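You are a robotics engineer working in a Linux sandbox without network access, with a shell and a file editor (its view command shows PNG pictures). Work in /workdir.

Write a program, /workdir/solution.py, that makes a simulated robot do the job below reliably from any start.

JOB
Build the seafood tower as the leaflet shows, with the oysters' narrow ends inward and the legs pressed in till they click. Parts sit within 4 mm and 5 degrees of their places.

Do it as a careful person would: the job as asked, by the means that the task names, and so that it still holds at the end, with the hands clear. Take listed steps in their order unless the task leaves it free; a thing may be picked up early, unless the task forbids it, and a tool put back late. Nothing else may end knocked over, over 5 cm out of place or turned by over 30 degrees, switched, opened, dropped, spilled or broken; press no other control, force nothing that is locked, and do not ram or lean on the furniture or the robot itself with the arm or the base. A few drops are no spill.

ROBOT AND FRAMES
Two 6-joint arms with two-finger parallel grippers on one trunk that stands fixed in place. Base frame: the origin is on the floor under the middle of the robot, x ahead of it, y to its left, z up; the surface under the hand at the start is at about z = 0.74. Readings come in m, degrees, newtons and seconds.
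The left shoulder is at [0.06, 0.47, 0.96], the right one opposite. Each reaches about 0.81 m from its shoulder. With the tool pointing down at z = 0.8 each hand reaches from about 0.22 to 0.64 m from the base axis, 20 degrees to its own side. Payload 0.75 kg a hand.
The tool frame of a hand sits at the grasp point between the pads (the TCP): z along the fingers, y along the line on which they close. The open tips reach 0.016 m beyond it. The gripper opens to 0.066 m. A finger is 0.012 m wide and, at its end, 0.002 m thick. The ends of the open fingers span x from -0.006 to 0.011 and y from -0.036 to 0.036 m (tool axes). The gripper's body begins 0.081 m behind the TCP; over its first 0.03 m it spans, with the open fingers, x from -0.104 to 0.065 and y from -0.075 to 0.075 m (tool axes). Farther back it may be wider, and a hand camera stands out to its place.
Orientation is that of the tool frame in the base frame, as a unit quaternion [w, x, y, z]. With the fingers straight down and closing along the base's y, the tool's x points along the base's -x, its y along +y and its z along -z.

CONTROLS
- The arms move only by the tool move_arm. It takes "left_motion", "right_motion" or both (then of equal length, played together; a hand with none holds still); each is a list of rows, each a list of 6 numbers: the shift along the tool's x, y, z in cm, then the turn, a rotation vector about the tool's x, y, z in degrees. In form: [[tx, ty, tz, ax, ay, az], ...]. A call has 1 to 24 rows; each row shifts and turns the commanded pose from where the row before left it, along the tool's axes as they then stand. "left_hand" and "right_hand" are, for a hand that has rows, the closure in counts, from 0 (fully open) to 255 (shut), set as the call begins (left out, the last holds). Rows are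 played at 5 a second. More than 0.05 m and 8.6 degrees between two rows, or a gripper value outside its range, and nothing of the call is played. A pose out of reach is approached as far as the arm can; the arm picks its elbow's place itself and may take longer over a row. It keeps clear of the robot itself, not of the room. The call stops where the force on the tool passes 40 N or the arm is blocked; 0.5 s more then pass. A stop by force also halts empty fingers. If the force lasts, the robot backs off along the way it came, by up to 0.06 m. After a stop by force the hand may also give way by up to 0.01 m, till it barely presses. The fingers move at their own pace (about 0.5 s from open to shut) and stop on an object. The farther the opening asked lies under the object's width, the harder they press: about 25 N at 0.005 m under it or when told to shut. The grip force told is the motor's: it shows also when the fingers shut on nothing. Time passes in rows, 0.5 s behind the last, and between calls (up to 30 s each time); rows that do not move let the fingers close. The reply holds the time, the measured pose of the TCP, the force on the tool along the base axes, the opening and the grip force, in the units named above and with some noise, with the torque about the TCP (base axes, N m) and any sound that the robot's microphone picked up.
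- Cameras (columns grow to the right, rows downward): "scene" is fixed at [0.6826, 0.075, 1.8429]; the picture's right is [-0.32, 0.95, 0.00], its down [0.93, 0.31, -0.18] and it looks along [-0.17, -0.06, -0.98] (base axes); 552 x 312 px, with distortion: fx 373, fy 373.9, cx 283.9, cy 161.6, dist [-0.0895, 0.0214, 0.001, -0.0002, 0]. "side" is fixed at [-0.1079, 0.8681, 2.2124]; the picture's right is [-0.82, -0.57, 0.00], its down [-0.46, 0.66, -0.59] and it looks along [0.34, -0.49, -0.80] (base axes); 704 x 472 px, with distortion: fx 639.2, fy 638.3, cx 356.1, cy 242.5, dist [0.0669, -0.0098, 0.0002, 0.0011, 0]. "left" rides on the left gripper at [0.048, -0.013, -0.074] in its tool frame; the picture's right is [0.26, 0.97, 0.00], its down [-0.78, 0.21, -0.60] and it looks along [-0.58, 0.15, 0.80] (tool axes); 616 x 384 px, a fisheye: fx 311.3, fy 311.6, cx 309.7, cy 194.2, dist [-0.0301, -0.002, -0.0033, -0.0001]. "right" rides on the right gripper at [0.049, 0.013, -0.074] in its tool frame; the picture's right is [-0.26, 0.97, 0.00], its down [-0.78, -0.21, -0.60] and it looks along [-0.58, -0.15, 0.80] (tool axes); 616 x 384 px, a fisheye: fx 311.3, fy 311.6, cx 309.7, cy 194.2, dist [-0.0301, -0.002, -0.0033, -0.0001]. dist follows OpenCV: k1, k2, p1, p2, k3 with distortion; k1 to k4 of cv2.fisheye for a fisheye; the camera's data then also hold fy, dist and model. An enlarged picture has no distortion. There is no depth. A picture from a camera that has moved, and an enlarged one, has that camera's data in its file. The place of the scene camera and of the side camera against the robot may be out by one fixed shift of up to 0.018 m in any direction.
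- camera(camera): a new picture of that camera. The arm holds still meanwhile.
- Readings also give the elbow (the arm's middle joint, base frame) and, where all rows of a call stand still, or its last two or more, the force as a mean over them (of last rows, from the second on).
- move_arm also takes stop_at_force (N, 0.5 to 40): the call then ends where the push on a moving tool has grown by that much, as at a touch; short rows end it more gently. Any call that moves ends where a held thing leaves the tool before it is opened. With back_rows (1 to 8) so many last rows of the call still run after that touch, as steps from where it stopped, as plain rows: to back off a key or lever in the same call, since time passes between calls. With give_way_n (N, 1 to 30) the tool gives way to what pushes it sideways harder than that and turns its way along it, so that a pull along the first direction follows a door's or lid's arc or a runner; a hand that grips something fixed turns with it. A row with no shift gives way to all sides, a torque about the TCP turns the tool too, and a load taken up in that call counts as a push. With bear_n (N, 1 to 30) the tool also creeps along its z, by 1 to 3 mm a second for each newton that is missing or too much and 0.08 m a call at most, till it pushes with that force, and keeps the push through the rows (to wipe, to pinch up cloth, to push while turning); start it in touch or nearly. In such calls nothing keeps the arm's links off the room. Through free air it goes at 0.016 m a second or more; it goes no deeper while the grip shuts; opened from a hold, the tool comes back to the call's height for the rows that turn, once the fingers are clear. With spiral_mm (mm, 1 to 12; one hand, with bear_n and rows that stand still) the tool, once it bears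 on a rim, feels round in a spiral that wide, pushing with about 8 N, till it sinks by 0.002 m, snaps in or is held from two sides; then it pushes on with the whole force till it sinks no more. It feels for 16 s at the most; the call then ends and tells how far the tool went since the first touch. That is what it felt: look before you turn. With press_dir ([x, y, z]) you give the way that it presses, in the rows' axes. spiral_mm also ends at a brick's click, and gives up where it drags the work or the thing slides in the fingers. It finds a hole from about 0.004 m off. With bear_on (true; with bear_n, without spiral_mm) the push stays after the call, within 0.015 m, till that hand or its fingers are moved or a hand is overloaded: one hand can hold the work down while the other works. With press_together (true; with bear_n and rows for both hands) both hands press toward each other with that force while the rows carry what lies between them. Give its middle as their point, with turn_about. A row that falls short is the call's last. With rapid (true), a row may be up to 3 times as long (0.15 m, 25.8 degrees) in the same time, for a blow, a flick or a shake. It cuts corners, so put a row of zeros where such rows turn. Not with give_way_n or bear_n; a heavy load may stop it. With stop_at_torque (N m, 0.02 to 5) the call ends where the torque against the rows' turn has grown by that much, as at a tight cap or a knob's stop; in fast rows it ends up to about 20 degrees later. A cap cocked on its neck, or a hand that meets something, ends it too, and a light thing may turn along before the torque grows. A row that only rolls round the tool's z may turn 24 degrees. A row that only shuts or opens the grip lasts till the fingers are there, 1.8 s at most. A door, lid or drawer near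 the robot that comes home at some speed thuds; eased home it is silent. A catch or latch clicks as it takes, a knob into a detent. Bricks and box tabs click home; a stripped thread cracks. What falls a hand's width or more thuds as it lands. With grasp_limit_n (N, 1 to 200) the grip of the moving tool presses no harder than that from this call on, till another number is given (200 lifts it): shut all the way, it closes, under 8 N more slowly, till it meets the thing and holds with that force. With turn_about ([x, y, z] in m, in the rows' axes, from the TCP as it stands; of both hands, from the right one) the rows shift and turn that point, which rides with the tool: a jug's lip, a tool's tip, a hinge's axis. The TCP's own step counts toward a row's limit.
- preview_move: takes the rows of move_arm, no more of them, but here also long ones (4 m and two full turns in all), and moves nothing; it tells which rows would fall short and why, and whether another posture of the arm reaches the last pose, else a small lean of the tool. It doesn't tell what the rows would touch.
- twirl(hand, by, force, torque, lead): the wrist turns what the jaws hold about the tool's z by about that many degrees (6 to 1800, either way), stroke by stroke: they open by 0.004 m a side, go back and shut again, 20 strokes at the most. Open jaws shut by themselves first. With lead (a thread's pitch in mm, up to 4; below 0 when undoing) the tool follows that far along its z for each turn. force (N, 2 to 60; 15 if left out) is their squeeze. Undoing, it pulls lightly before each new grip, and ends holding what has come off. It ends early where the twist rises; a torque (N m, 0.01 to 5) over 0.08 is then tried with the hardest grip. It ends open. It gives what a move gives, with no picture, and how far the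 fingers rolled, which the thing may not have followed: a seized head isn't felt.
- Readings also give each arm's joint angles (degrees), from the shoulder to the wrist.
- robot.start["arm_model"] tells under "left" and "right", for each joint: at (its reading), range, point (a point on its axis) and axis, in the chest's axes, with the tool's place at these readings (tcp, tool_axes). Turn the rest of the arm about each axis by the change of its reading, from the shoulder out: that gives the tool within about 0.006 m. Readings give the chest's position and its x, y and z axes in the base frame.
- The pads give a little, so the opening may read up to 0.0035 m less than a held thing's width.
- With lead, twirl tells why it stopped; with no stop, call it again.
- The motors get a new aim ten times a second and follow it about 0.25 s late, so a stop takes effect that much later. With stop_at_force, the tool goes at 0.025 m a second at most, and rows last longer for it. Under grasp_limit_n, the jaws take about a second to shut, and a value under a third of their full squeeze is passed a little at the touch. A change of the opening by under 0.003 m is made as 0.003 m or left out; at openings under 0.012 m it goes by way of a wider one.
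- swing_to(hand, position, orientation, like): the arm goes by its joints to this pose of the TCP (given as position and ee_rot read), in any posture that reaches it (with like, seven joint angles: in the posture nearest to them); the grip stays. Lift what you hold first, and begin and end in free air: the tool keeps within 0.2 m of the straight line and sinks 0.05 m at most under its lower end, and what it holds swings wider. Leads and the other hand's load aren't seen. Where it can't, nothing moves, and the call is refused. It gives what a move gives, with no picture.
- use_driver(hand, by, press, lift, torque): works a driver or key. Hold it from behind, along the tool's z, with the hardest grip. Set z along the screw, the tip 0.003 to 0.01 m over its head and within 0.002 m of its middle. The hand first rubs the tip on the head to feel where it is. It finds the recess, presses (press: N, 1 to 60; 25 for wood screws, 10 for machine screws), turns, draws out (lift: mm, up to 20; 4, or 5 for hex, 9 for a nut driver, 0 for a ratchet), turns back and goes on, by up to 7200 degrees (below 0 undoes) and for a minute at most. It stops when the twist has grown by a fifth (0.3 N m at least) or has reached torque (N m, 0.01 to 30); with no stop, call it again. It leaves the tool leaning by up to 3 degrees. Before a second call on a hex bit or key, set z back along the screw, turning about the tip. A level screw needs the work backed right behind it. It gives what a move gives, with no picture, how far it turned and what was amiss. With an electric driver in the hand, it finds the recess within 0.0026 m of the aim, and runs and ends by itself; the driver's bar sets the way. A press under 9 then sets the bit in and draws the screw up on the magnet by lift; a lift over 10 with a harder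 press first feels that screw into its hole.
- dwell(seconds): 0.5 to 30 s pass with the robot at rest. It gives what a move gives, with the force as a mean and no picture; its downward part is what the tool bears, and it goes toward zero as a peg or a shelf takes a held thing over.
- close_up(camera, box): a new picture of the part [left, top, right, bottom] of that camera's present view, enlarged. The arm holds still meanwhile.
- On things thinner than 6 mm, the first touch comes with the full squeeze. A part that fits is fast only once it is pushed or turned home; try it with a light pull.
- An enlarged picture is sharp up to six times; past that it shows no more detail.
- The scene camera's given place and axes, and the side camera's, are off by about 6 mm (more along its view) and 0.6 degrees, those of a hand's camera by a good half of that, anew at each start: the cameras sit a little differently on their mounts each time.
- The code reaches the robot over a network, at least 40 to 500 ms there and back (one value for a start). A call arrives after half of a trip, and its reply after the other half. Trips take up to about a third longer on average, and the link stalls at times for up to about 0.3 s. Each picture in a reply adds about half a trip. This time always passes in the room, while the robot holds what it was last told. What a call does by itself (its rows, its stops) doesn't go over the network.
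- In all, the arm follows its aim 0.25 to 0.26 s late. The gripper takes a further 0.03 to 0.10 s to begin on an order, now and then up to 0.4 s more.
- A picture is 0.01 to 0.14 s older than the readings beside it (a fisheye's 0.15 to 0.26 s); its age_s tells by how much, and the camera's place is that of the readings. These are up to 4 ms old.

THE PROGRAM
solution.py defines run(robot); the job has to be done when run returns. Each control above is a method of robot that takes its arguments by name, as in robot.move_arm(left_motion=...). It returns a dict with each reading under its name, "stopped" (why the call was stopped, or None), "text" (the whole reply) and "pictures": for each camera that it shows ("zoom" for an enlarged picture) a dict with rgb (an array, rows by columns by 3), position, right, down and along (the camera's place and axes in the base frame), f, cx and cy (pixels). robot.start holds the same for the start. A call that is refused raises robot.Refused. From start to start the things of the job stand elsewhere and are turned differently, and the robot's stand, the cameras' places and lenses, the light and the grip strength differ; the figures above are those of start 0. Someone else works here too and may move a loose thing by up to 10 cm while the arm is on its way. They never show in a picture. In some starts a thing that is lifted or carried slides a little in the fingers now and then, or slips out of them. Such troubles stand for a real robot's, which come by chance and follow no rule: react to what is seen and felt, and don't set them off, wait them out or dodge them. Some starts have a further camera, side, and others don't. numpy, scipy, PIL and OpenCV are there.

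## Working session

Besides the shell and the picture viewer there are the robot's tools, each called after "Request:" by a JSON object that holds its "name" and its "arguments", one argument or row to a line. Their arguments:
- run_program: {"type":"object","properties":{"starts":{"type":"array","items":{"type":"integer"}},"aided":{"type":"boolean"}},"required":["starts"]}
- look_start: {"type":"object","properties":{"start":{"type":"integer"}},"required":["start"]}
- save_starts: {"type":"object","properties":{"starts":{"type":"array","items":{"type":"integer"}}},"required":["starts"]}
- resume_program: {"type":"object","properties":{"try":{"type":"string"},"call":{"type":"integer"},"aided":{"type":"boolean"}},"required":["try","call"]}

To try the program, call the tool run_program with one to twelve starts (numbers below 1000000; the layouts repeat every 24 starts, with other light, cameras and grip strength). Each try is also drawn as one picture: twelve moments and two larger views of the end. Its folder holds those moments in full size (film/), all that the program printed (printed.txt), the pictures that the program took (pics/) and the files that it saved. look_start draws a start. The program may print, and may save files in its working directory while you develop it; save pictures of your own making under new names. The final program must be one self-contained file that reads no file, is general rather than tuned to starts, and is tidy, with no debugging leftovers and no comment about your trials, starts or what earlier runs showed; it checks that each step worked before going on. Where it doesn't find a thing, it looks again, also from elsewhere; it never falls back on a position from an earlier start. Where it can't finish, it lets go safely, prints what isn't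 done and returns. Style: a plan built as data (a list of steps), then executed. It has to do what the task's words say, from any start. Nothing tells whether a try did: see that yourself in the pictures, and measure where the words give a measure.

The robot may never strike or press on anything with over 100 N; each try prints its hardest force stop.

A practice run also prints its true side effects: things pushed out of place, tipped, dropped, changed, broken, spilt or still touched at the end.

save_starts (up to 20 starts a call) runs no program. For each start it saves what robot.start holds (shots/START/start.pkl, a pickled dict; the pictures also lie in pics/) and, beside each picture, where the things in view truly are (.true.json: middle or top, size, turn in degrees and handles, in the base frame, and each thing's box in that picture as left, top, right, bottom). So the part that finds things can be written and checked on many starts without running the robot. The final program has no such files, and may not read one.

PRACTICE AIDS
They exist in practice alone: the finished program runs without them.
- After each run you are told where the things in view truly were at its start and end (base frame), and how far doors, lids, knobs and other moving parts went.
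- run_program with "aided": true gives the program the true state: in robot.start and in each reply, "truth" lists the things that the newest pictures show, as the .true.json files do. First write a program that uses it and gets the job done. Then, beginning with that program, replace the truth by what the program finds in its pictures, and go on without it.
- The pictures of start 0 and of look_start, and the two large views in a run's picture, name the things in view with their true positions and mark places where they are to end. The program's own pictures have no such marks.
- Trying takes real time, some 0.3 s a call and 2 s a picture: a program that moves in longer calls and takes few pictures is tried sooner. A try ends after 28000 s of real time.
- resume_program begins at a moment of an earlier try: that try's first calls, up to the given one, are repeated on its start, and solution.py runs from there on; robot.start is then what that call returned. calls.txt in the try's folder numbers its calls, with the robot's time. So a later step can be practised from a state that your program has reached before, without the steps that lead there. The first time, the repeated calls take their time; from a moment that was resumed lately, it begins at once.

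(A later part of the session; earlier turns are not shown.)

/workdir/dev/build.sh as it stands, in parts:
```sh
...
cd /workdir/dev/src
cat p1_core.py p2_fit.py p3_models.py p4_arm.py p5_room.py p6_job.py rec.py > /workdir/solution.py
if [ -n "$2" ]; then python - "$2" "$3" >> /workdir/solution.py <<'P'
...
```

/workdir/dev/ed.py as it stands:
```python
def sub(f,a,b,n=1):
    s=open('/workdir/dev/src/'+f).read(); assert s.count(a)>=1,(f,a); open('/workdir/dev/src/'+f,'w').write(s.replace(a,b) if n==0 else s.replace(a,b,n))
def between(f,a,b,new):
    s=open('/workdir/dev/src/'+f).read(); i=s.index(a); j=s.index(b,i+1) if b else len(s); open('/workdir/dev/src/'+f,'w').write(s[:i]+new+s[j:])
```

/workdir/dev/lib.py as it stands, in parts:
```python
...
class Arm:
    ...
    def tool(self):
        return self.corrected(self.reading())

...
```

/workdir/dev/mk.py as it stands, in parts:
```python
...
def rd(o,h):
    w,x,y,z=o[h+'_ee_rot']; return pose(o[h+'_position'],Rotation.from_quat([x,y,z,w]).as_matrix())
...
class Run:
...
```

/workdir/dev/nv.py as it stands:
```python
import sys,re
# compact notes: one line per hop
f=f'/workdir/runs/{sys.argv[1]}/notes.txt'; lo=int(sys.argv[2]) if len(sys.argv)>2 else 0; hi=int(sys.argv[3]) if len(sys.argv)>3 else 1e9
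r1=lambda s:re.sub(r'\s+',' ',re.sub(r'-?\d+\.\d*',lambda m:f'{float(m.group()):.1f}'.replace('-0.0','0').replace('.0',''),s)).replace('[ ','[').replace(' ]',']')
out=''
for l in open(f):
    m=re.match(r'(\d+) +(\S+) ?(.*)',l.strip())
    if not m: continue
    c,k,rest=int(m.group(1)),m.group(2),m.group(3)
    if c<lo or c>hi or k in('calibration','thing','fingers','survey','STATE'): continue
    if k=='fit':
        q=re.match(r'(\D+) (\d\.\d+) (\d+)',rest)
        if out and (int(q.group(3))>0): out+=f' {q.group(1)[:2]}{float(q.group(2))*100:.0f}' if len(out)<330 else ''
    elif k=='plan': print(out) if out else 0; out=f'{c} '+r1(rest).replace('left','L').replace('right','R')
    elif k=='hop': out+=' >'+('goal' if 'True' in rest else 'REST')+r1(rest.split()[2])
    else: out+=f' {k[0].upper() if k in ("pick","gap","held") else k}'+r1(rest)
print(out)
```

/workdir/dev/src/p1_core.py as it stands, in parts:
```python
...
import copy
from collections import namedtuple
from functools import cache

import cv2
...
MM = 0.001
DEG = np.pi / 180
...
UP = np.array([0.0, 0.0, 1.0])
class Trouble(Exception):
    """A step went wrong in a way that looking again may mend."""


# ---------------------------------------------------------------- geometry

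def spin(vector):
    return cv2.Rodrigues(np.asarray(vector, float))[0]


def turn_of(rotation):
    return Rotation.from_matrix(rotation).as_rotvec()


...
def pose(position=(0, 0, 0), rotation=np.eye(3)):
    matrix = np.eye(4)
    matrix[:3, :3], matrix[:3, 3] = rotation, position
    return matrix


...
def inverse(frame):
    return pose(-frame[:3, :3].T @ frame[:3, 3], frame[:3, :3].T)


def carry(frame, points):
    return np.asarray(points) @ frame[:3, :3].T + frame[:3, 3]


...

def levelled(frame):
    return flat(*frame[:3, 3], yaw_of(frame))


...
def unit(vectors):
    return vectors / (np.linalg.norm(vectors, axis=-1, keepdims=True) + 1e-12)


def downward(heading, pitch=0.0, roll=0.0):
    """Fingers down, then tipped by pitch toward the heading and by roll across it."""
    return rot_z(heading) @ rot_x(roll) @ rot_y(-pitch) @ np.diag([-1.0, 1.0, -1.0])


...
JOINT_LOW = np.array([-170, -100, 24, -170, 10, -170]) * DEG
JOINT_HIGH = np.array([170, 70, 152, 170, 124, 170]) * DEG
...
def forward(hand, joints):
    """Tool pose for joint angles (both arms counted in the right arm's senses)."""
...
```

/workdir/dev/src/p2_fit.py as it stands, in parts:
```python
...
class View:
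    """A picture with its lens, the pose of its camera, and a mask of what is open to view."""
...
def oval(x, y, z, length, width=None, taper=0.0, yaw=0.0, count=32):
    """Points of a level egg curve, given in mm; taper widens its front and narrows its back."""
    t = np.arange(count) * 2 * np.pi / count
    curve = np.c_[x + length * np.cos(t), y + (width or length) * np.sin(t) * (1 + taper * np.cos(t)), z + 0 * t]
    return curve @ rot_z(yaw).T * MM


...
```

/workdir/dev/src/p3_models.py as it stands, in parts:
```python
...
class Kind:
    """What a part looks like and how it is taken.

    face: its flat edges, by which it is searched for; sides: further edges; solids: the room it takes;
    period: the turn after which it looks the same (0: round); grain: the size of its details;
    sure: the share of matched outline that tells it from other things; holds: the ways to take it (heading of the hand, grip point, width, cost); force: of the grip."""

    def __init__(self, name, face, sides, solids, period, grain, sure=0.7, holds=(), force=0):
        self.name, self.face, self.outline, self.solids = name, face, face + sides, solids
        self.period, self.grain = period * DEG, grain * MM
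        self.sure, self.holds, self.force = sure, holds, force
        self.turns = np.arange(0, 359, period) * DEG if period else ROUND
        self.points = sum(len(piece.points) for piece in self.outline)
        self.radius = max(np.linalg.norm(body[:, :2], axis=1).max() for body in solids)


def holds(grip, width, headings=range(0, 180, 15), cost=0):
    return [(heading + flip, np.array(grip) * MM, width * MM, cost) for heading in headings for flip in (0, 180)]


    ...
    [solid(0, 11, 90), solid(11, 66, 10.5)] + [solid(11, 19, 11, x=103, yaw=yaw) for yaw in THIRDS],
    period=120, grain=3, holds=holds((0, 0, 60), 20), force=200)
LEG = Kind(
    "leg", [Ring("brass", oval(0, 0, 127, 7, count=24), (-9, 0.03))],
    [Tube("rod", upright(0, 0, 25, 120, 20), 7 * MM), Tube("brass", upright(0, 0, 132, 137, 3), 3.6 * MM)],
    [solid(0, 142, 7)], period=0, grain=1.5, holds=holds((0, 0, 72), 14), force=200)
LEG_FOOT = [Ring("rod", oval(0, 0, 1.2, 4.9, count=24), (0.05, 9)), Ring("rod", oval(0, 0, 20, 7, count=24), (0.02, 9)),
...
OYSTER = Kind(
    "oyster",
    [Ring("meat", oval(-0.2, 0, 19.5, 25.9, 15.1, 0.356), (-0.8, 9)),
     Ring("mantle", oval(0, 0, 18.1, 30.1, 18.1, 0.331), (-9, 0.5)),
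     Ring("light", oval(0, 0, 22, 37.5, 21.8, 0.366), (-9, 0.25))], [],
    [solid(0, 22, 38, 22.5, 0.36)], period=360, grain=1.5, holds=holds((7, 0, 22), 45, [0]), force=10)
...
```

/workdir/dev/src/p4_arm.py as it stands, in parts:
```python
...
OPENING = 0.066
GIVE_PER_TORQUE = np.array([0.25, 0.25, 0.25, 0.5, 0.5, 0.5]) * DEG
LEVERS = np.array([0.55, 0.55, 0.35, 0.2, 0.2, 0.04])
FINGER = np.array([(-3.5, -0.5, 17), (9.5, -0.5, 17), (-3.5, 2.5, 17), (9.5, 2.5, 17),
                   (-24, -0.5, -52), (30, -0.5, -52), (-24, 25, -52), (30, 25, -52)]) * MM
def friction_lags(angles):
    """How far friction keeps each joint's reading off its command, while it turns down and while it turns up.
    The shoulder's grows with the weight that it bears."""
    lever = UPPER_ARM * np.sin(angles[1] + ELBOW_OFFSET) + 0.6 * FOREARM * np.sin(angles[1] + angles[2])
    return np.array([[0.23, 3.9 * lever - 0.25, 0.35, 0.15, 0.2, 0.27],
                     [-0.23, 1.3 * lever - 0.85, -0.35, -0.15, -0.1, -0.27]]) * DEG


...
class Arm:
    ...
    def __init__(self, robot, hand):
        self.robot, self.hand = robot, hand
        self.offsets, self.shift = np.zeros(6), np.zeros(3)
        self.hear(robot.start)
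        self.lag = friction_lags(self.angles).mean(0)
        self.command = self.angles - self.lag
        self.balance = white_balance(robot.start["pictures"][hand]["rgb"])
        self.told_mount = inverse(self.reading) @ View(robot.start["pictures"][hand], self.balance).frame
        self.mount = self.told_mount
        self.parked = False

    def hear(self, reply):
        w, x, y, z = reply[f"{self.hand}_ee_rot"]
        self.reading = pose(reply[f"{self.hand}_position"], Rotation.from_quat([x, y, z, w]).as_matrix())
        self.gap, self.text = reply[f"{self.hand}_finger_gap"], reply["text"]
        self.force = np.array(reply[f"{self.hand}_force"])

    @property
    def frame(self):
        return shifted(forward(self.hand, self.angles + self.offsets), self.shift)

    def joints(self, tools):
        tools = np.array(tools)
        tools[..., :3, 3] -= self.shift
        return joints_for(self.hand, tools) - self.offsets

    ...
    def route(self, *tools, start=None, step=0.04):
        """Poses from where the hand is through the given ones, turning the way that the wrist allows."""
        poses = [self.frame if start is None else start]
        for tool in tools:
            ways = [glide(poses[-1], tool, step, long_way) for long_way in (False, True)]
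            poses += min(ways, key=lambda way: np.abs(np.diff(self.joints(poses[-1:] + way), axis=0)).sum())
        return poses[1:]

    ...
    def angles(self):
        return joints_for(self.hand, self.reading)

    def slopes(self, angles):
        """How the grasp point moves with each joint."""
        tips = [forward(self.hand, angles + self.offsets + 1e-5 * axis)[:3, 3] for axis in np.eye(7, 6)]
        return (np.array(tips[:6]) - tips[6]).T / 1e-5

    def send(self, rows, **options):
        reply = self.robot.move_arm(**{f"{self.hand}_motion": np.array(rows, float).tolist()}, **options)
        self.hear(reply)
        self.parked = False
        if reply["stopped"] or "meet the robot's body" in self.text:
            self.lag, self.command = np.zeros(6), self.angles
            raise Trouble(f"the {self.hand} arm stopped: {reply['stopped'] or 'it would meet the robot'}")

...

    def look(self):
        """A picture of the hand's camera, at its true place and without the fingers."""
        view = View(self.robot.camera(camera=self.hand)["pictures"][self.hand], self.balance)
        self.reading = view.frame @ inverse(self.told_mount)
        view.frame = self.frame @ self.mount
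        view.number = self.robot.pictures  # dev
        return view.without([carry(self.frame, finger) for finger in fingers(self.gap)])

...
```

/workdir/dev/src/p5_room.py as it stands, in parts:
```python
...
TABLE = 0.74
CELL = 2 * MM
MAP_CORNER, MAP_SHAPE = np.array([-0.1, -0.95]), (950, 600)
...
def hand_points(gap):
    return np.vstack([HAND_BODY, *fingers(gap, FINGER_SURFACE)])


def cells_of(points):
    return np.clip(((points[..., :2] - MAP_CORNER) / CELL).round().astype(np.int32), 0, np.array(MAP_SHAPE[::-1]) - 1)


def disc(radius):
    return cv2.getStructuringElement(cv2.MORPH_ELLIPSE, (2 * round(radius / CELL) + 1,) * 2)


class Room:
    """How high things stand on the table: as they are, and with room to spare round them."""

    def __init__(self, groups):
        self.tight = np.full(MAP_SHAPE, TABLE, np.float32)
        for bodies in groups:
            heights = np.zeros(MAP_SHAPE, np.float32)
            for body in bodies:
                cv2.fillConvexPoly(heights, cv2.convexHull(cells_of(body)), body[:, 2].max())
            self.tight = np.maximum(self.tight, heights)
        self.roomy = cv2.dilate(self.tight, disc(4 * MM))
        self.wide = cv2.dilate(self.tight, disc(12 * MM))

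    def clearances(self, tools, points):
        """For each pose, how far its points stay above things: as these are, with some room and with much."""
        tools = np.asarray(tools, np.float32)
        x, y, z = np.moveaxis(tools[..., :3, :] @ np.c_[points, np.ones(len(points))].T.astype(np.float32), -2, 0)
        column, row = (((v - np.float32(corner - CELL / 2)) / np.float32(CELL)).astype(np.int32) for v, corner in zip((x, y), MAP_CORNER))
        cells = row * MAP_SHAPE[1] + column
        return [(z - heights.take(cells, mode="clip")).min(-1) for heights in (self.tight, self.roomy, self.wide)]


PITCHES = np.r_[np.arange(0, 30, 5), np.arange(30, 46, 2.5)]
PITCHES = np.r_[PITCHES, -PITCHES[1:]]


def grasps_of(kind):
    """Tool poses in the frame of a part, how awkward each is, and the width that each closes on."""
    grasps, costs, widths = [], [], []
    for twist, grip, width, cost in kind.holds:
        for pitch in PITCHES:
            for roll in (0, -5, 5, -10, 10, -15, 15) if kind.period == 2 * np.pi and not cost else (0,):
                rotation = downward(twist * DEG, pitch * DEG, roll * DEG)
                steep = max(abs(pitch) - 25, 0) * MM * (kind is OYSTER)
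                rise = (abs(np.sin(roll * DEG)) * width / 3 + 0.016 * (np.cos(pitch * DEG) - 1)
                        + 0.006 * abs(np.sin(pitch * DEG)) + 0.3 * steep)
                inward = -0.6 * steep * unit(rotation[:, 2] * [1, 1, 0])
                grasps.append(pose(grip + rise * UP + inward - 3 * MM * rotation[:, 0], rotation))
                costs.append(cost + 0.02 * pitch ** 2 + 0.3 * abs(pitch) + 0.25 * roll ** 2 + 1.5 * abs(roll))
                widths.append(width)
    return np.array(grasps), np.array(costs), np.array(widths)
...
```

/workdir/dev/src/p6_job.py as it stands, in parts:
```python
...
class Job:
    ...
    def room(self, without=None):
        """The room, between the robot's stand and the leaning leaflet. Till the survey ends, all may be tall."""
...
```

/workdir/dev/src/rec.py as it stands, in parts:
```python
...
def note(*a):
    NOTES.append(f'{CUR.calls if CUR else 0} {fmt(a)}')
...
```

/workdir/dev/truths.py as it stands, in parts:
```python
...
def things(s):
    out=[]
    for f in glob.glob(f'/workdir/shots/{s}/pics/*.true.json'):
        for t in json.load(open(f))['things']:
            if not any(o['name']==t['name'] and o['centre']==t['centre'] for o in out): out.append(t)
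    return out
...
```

```bash
cd /workdir/dev; python - <<'E'
from m_stiff import *
r=Run('012_start0'); n0=0
for c,(n,k,o) in r.calls.items():
    if "robot's body" in o['text'] and n0<3:
        n0+=1; h='left'; T=rd(o,h); P=carry(T,hand_points(.06)); print(c,[l for l in o['text'].split('\n') if 'body' in l],T[:3,3],T[:3,0],T[:3,2],o[h+'_joint angles']); 
        for lo,hi in ((.7,.775),(.775,.8),(.8,.85),(.85,.9),(.9,1)):
            m=(P[:,2]>lo)&(P[:,2]<=hi); print('  ',lo,hi,P[m][P[m,0].argmin()]*1000 if m.any() else None)
print([k for k in o if not k.startswith(('left','right'))])
o=Run('017_start9').calls[99][2]; print({k:v for k,v in o.items() if not k.startswith(('left','right')) and k not in('text','truth')})
E
grep -h "robot's body" ../runs/0*/notes.txt | cut -c1-200 | sort | uniq -c | head -5; python nv.py 012_start0 | tail -14 | cut -c1-260
```

```text
322 ["left hand out of reach, approached as far as the arm can: row 2 (row 2: the arm would meet the robot's body; short by 0.005 m and 0.0 degrees)"] [ 0.3  -0.02  0.81] [0.84 0.15 0.52] [ 0.5   0.12 -0.86] [74.6, 48.7, 0.0, 68.0, -34.4, 66.5, -79.6]
   0.7 0.775 None
   0.775 0.8 [292.02  15.75 799.74]
   0.8 0.85 [147.58 -21.   842.03]
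   0.85 0.9 [129.8  -25.29 872.26]
   0.9 1 [144.06 -16.2  989.45]
326 ["left hand out of reach, approached as far as the arm can: row 2 (row 2: the arm would meet the robot's body; short by 0.003 m and 0.0 degrees)"] [ 0.3  -0.03  0.81] [0.85 0.15 0.51] [ 0.5   0.12 -0.86] [75.0, 49.7, 0.0, 66.2, -33.7, 67.1, -80.1]
   0.7 0.775 None
   0.775 0.8 [288.86   9.45 798.68]
   0.8 0.85 [144.65 -26.72 842.25]
   0.85 0.9 [127.1  -30.83 872.64]
   0.9 1 [142.32 -21.3  989.68]
330 ["left hand out of reach, approached as far as the arm can: row 3 (row 3: the arm would meet the robot's body; short by 0.005 m and 0.0 degrees)"] [ 0.3  -0.03  0.81] [0.84 0.16 0.51] [ 0.5   0.11 -0.86] [74.7, 49.7, 0.0, 66.2, -34.1, 66.4, -79.9]
   0.7 0.775 None
   0.775 0.8 [292.97   7.77 799.01]
   0.8 0.85 [148.41 -27.68 842.  ]
   0.85 0.9 [130.64 -31.42 872.31]
   0.9 1 [145.06 -20.57 989.34]
['stopped', 'text', 'taken', 'truth', 'pictures']
{'stopped': None, 't': 192.3, 'chest position': [-0.0003, -0.0001, 0.9601], 'chest axes': [[1.0, 0.0, 0.0003], [0.0, 1.0, 0.0], [-0.0003, 0.0, 1.0]], 'heard': 'snap', 'pictures': {}}
      1 101   >> left hand out of reach, approached as far as the arm can: row 12 (row 12: the arm would meet the robot's body; short by 0.004 m and 1.0 degrees)
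      1 104   >> left hand out of reach, approached as far as the arm can: row 1 (row 1: the arm would meet the robot's body; short by 0.008 m and 1.0 degrees)
      1 105   >> left hand out of reach, approached as far as the arm can: row 1 (row 1: the arm would meet the robot's body; short by 0.007 m and 1.0 degrees)
      1 107   >> left hand out of reach, approached as far as the arm can: row 5 (row 5: the arm would meet the robot's body; short by 0.006 m and 1.0 degrees)
      1 110   >> left hand out of reach, approached as far as the arm can: row 1 (row 1: the arm would meet the robot's body; short by 0.007 m and 0.0 degrees)
273 oyster L 5 2.5 9.1 oy93 Poyster 1.2 G41.5 oy66 H[0.5 0.2 0.1] [-1.2 -0.3 -1] >goal0.3 oy73 H[1 -0.1 0.5] [-0.3 -0.9 0.2] pl83 place1.2 [1.2 1.4 1.9] pl84 oy82 result[-1.6 -1.1 -0.6] [-0.1 -0.1 1.2]
296 lemon half R 0 0 101.7 le100 Plemon half 0.6 G43.7 le102 H[0.6 1.1 -1.8] [0.6 -0.2 0] >REST101.7 le100 H[0.2 0.1 -0.3] [0.2 -0.3 0] place0.6 [-0.2 -0.3 0.8]
316 lemon half L 27 13.5 18.2 le100 >>left hand out of reach, approached as far as the arm can: row 2 (row 2: the arm would meet the robot's body; short by 0 m and 0 degrees)
322 lemon half L 27 13.5 18.2 le98 >>left hand out of reach, approached as far as the arm can: row 2 (row 2: the arm would meet the robot's body; short by 0 m and 0 degrees)
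326 lemon half L 27 13.5 18.2 le96 >>left hand out of reach, approached as far as the arm can: row 3 (row 3: the arm would meet the robot's body; short by 0 m and 0 degrees)
330 lemon half L 27 13.5 18.2 le99 >>left hand out of reach, approached as far as the arm can: row 3 (row 3: the arm would meet the robot's body; short by 0 m and 0 degrees)
334 lemon half L 27 13.5 18.2 le96 >>left hand out of reach, approached as far as the arm can: row 2 (row 2: the arm would meet the robot's body; short by 0 m and 0 degrees)
338 lemon half L 27 13.5 18.2 le98 >>left hand out of reach, approached as far as the arm can: row 3 (row 3: the arm would meet the robot's body; short by 0 m and 0 degrees)
342 lemon half L 27 13.5 18.2 le97 >>left hand out of reach, approached as far as the arm can: row 3 (row 3: the arm would meet the robot's body; short by 0 m and 0 degrees)
346 lemon half L 27 13.5 18.2 le95 >>left hand out of reach, approached as far as the arm can: row 2 (row 2: the arm would meet the robot's body; short by 0 m and 0 degrees)
350 lemon half L 27 13.5 18.2 le96 >>left hand out of reach, approached as far as the arm can: row 2 (row 2: the arm would meet the robot's body; short by 0 m and 0 degrees)
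354 lemon half R 5 2.5 2.5 le100 Plemon half 0.3 G44.4 le102 H[1.5 0.1 -1.8] [0.3 -0.6 0] >goal0 le100 H[0.2 0 -0.3] [0.1 -0.2 0] pl87 place3.6 [-0.5 0.4 0.1] pl82 le100 result[-0.6 -2.6 1.7] [0.2 0 90.1]
377 lemon half R 5 2.5 2.5 le100 Plemon half 0.6 G44.2 le100 H[3.2 -0.7 -1.9] [-0.1 -5.7 0] >goal6.6 le100 H[0.4 0 -0.4] [0.1 -0.6 0] pl79 place4 [-1.1 -0.6 -0.5] pl92 le100 result[-0.1 -2.5 1.5] [0 -0.3 90]
399 lemon half R 0 0 0 le100 Plemon half 0.8 G44.7 le100 H[1.2 0.3 -1.7] [0.2 0.2 0] >goal0 le100 H[0.2 0.2 -0.2] [0.3 -0.3 0] pl71 place1 [0.1 -1.4 0.9] pl82 le100 result[-0.7 1.2 1.8] [0.1 -0.1 29.8] ENDreal 579.2 cpu 18.2
```

```bash
cd /workdir/dev; cp -r src /tmp/src_old; python - <<'E'
from ed import *
sub('p1_core.py','from collections import namedtuple\nfrom functools import cache\n','from functools import cache, cached_property\n')
sub('p1_core.py','def levelled(frame):','''def turn_between(a, b):
    return np.arccos(np.clip(((a[..., :3, :3] * b[..., :3, :3]).sum((-1, -2)) - 1) / 2, -1, 1))


def levelled(frame):''')
sub('p4_arm.py','LEVERS = np.array([0.55, 0.55, 0.35, 0.2, 0.2, 0.04])\n','')
between('p4_arm.py','        self.hear(robot.start)','        self.balance','''        self.sounds = ""
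        self.hear(robot.start)
        self.command = self.angles - friction_lags(self.angles).mean(0)
''')
between('p4_arm.py','        self.gap, self.text','    @property','''        self.gap, self.force = reply[f"{self.hand}_finger_gap"], np.array(reply[f"{self.hand}_force"])
        self.sounds += str(reply.get("heard", ""))

''')
between('p4_arm.py','    def send(','    def look(','''    def send(self, rows, gap=None, **options):
        if gap is not None:
            options[f"{self.hand}_hand"] = int(np.clip(round(255 * (1 - gap / OPENING)), 0, 255))
        reply = self.robot.move_arm(**{f"{self.hand}_motion": np.array(rows, float).tolist()}, **options)
        self.hear(reply)
        self.parked = False
        if reply["stopped"]:
            self.command = self.angles
            raise Trouble(f"the {self.hand} arm {reply['stopped']}")
        if "meet the robot's body" in reply["text"]:
            self.command = self.angles - friction_lags(self.angles).mean(0)
            raise Cramped(f"the {self.hand} arm would meet the robot's body")

    def follow(self, aims, trust=1.0, push=0.0, **options):
        """Goes through joint angles. Each joint's command leads by its friction, and by its share of a push
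        straight down. Trust is the part of the miss at the end that is made up for in the next move."""
        now, rows = self.angles, []
        load = GIVE_PER_TORQUE * (self.slopes(now).T @ (-push * UP))
        for aim in aims:
            down, up = friction_lags(aim)
            command = aim + load - (down + up) / 2 - (up - down) / 2 * np.tanh((aim - now) / (0.015 * DEG))
            step = inverse(forward(self.hand, self.command)) @ forward(self.hand, command)
            parts = int(max(np.linalg.norm(step[:3, 3]) / 0.049, np.linalg.norm(turn_of(step[:3, :3])) / 0.148)) + 1
            turn = turn_of(step[:3, :3]) / parts
            rows += [np.r_[spin(-turn * i) @ step[:3, 3] / parts * 100, turn / DEG] for i in range(parts)]
            self.command, now = command, aim
        rows.append(np.zeros(6))
        for chunk in np.array_split(rows, (len(rows) + 23) // 24):
            self.send(chunk, **options)
        self.command = self.command + trust * (self.angles - now)

    def go(self, *tools, step=0.04, **options):
        self.follow(self.joints(self.route(*map(self.within_reach, tools), step=step)), **options)

    def creep(self, tool):
        """A short step. Every move lands a little off by chance, so only half of its miss is trusted."""
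        self.go(tool, trust=0.5)
        return self.frame[:3, 3] - tool[:3, 3]

    def settle(self, tool, within, tries, weights=(1, 1, 1)):
        """Creeps to a pose till the readings agree with it. Gives the distance that is left."""
        for _ in range(tries):
            miss = np.linalg.norm(self.creep(tool) * weights)
            if not within < miss < 12 * MM:
                break
        return miss

    def grip(self, gap, force=200):
        self.send(np.zeros((1, 6)), gap, grasp_limit_n=force)

''')
sub('p1_core.py','''may mend."""
''','''may mend."""


class Cramped(Trouble):
    """A move came too near the robot's own body."""
''')
sub('p4_arm.py','''        view = View(self.robot.camera(camera=self.hand)["pictures"][self.hand], self.balance)
''','''        reply = self.robot.camera(camera=self.hand)
        self.sounds += str(reply.get("heard", ""))
        view = View(reply["pictures"][self.hand], self.balance)
''')
# ---- models
between('p3_models.py','    face: its flat edges','        self.turns','''    face: its flat edges, by which it is searched for; sides: further edges; solids: the room it takes;
    period: the turn after which it looks the same (0: round); grain: the size of its details;
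    sure: the share of matched outline that tells it from other things; holds: the ways to take it (heading
    of the hand, grip point, width, cost); force: of the grip; depth: how far it slides into or over its mate."""

    def __init__(self, name, face, sides, solids, period, grain, sure=0.7, holds=(), force=0, depth=0):
        self.name, self.face, self.outline, self.solids = name, face, face + sides, solids
        self.period, self.grain, self.depth = period * DEG, grain * MM, depth * MM
        self.sure, self.holds, self.force = sure, holds, force
''')
sub('p3_models.py','        self.points = sum(len(piece.points) for piece in self.outline)\n','')
sub('p3_models.py','holds=holds((0, 0, 60), 20), force=200)','holds=holds((0, 0, 60), 20), force=200, depth=14)')
sub('p3_models.py','holds=holds((0, 0, 72), 14), force=200)','holds=holds((0, 0, 72), 14), force=200, depth=20)\nLEG_SHOULDER = 127 * MM * UP')
sub('p3_models.py','oval(0, 0, 127, 7, count=24)','oval(0, 0, 127, 7.1, count=32)')
# ---- room
between('p5_room.py','class Room:',None,'''class Room:
    """How high things stand on the table: pared down a little, as they are, with some room round them and
    with much. The robot's trunk begins at front; the arms keep clear of it by themselves on their way."""

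    def __init__(self, groups, front):
        tight = np.full(MAP_SHAPE, TABLE, np.float32)
        for bodies in groups:
            heights = np.zeros(MAP_SHAPE, np.float32)
            for body in bodies:
                cv2.fillConvexPoly(heights, cv2.convexHull(cells_of(body)), body[:, 2].max())
            tight = np.maximum(tight, heights)
        self.tight = tight
        self.maps = [cv2.erode(tight, disc(2 * MM)) - 2 * MM, tight] + [cv2.dilate(tight, disc(r * MM)) for r in (4, 12)]
        for heights in self.maps[:2]:
            cv2.rectangle(heights, *cells_of(np.array([(-1, -0.2), (front, 0.2)])).tolist(), 2, -1)

    def clearances(self, tools, points):
        """For each map and each pose, how far the pose's points stay above things."""
        tools = np.asarray(tools, np.float32)
        x, y, z = np.moveaxis(tools[..., :3, :] @ np.c_[points, np.ones(len(points))].T.astype(np.float32), -2, 0)
        column, row = (((v - np.float32(corner - CELL / 2)) / np.float32(CELL)).astype(np.int32)
                       for v, corner in zip((x, y), MAP_CORNER))
        cells = row * MAP_SHAPE[1] + column
        return np.array([(z - heights.take(cells, mode="clip")).min(-1) for heights in self.maps])


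PITCHES = np.r_[np.arange(0, 30, 5), np.arange(30, 46, 2.5)]
PICK_PLAY, RELEASE_PLAY = 15 * MM, 7 * MM
HOP_COST = 70
LEANS = [(0, 0), (0, 3), (0, -3), (0, 6), (0, -6), (3, 0), (-3, 0), (3, 3), (3, -3), (-3, 3), (-3, -3)]


@cache
def grasps_of(kind):
    """Tool poses in the frame of a part, how awkward each is, and the width that each closes on.
    A leg is only taken so that the camera sees its foot."""
    grasps, costs, widths = [], [], []
    for twist, grip, width, cost in kind.holds:
        for pitch in PITCHES if kind is LEG else np.r_[PITCHES, -PITCHES[1:]]:
            for roll in (0, -5, 5, -10, 10, -15, 15) if kind.period == 2 * np.pi and not cost else (0,):
                rotation = downward(twist * DEG, pitch * DEG, roll * DEG)
                steep = max(abs(pitch) - 25, 0) * MM * (kind is OYSTER)
                rise = (abs(np.sin(roll * DEG)) * width / 3 + 0.016 * (np.cos(pitch * DEG) - 1)
                        + 0.006 * abs(np.sin(pitch * DEG)) + 0.3 * steep)
                inward = -0.6 * steep * unit(rotation[:, 2] * [1, 1, 0])
                grasps.append(pose(grip + rise * UP + inward - 3 * MM * rotation[:, 0], rotation))
                costs.append(cost + 0.02 * pitch ** 2 + 0.3 * abs(pitch) + 0.25 * roll ** 2 + 1.5 * abs(roll))
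                widths.append(width)
    return np.array(grasps), np.array(costs), np.array(widths)


def awkwardness(arm, room, tools, gap, grazing=np.inf):
    """What it costs to have the hand at these poses: infinite where it can't be. A nearly straight elbow
    is imprecise. Grazing is the cost of just touching something."""
    costs = np.full(len(tools), np.inf)
    joints = arm.joints(tools) / DEG
    spare = np.minimum(joints - JOINT_LOW / DEG, JOINT_HIGH / DEG - joints).min(1)
    able = np.flatnonzero(spare > 1.5)
    touching = room.clearances(tools[able], hand_points(round(min(gap, OPENING), 3))) < 0
    costs[able] = (np.maximum(12 - spare[able], 0) + 0.04 * np.maximum(50 - joints[able, 2], 0) ** 2
                   + np.where(touching.T, [np.inf, grazing, 25, 6], 0).sum(1))
    return costs


class Planner:
    """The cheapest way of a part to one of its goals. Where no one grasp serves at both ends, the way leads
    over resting places, at which either hand takes the part anew."""

    def __init__(self, arms, room, kind, goals, rests):
        self.arms, self.room, self.kind, self.goals, self.rests = arms, room, kind, np.array(goals), np.array(rests)
        self.grasps, self.strain, self.widths = grasps_of(kind)

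    def costs_at(self, frames, play):
        """For each pose of the part, the cost of each grasp of each arm."""
        costs = np.zeros((len(frames), len(self.arms), len(self.grasps))) + self.strain / 2
        for i, frame in enumerate(frames):
            for j, arm in enumerate(self.arms):
                for width in set(self.widths):
                    some = self.widths == width
                    costs[i, j, some] += awkwardness(arm, self.room, frame @ self.grasps[some], width + play)
        return costs.reshape(len(frames), -1)

    @cached_property
    def direct(self):
        return self.costs_at(self.goals, RELEASE_PLAY).min(0)

    @cached_property
    def relayed(self):
        """The cost of going on from each grasp, and from each resting place."""
        resting, onward = self.costs_at(self.rests, PICK_PLAY), self.direct
        for _ in range(2):
            further = HOP_COST + (resting + onward).min(1)
            onward = np.minimum(self.direct, (resting + further[:, None]).min(0))
        return onward, np.minimum(further, 20 * HOP_COST)

    def grasp_at(self, start):
        """The arm, grasp and width with which to take the part up."""
        taking = self.costs_at([start], PICK_PLAY)[0]
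        costs = taking + self.direct
        if costs.min() > HOP_COST and self.kind is not LEG:
            costs = taking + self.relayed[0]
        if np.isinf(costs.min()):
            raise Trouble(f"there is no way to move the {self.kind.name}")
        hand, choice = divmod(costs.argmin(), len(self.grasps))
        note("plan", self.kind.name, self.arms[hand].hand, round(np.arcsin(self.grasps[choice][2, 0]) / DEG), round(np.arcsin(self.grasps[choice][2, 1]) / DEG), taking[costs.argmin()], costs.min())  # dev
        return self.arms[hand], self.grasps[choice], self.widths[choice]

    def stop_for(self, arm, held, final=True):
        """Where to put down a part that sits so in the hand, and whether that is a goal. The part may lean
        a little there, unless it has a mate."""
        leans = LEANS[:1] if self.kind.depth else LEANS
        turns = np.array([inverse(held) @ pose(rotation=spin(np.array([x, y, 0]) * DEG)) for x, y in leans])

        def best(stops, onward):
            tools = (stops[:, None] @ turns).reshape(-1, 4, 4)
            costs = awkwardness(arm, self.room, tools, arm.gap + RELEASE_PLAY, 45) + 3 * turn_between(tools, arm.frame)
            costs += (onward[:, None] + 3 * np.abs(leans).sum(1)).ravel()
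            return costs.min(), tools[costs.argmin()] @ held

        cost, target = best(self.goals, np.zeros(len(self.goals))) if final else (np.inf, None)
        if cost > (np.inf if self.kind.depth and np.isfinite(cost) else HOP_COST + 20):
            other_cost, other = best(self.rests, self.relayed[1] * final)
            if other_cost < cost:
                note("hop", False, other_cost, other[:3, 3])  # dev
                return other, False
        if np.isinf(cost):
            raise Trouble(f"there is nowhere to put the {self.kind.name}")
        note("hop", True, cost)  # dev
        return target, True
''')
E
sed -i 's/if cost > (np.inf if self.kind.depth and np.isfinite(cost) else HOP_COST + 20):/if np.isinf(cost) or (cost > HOP_COST + 20 and not self.kind.depth):/' src/p5_room.py; sed -n 1,40p src/p5_room.py | grep -n "cache" 
```

```text
25:@cache
```

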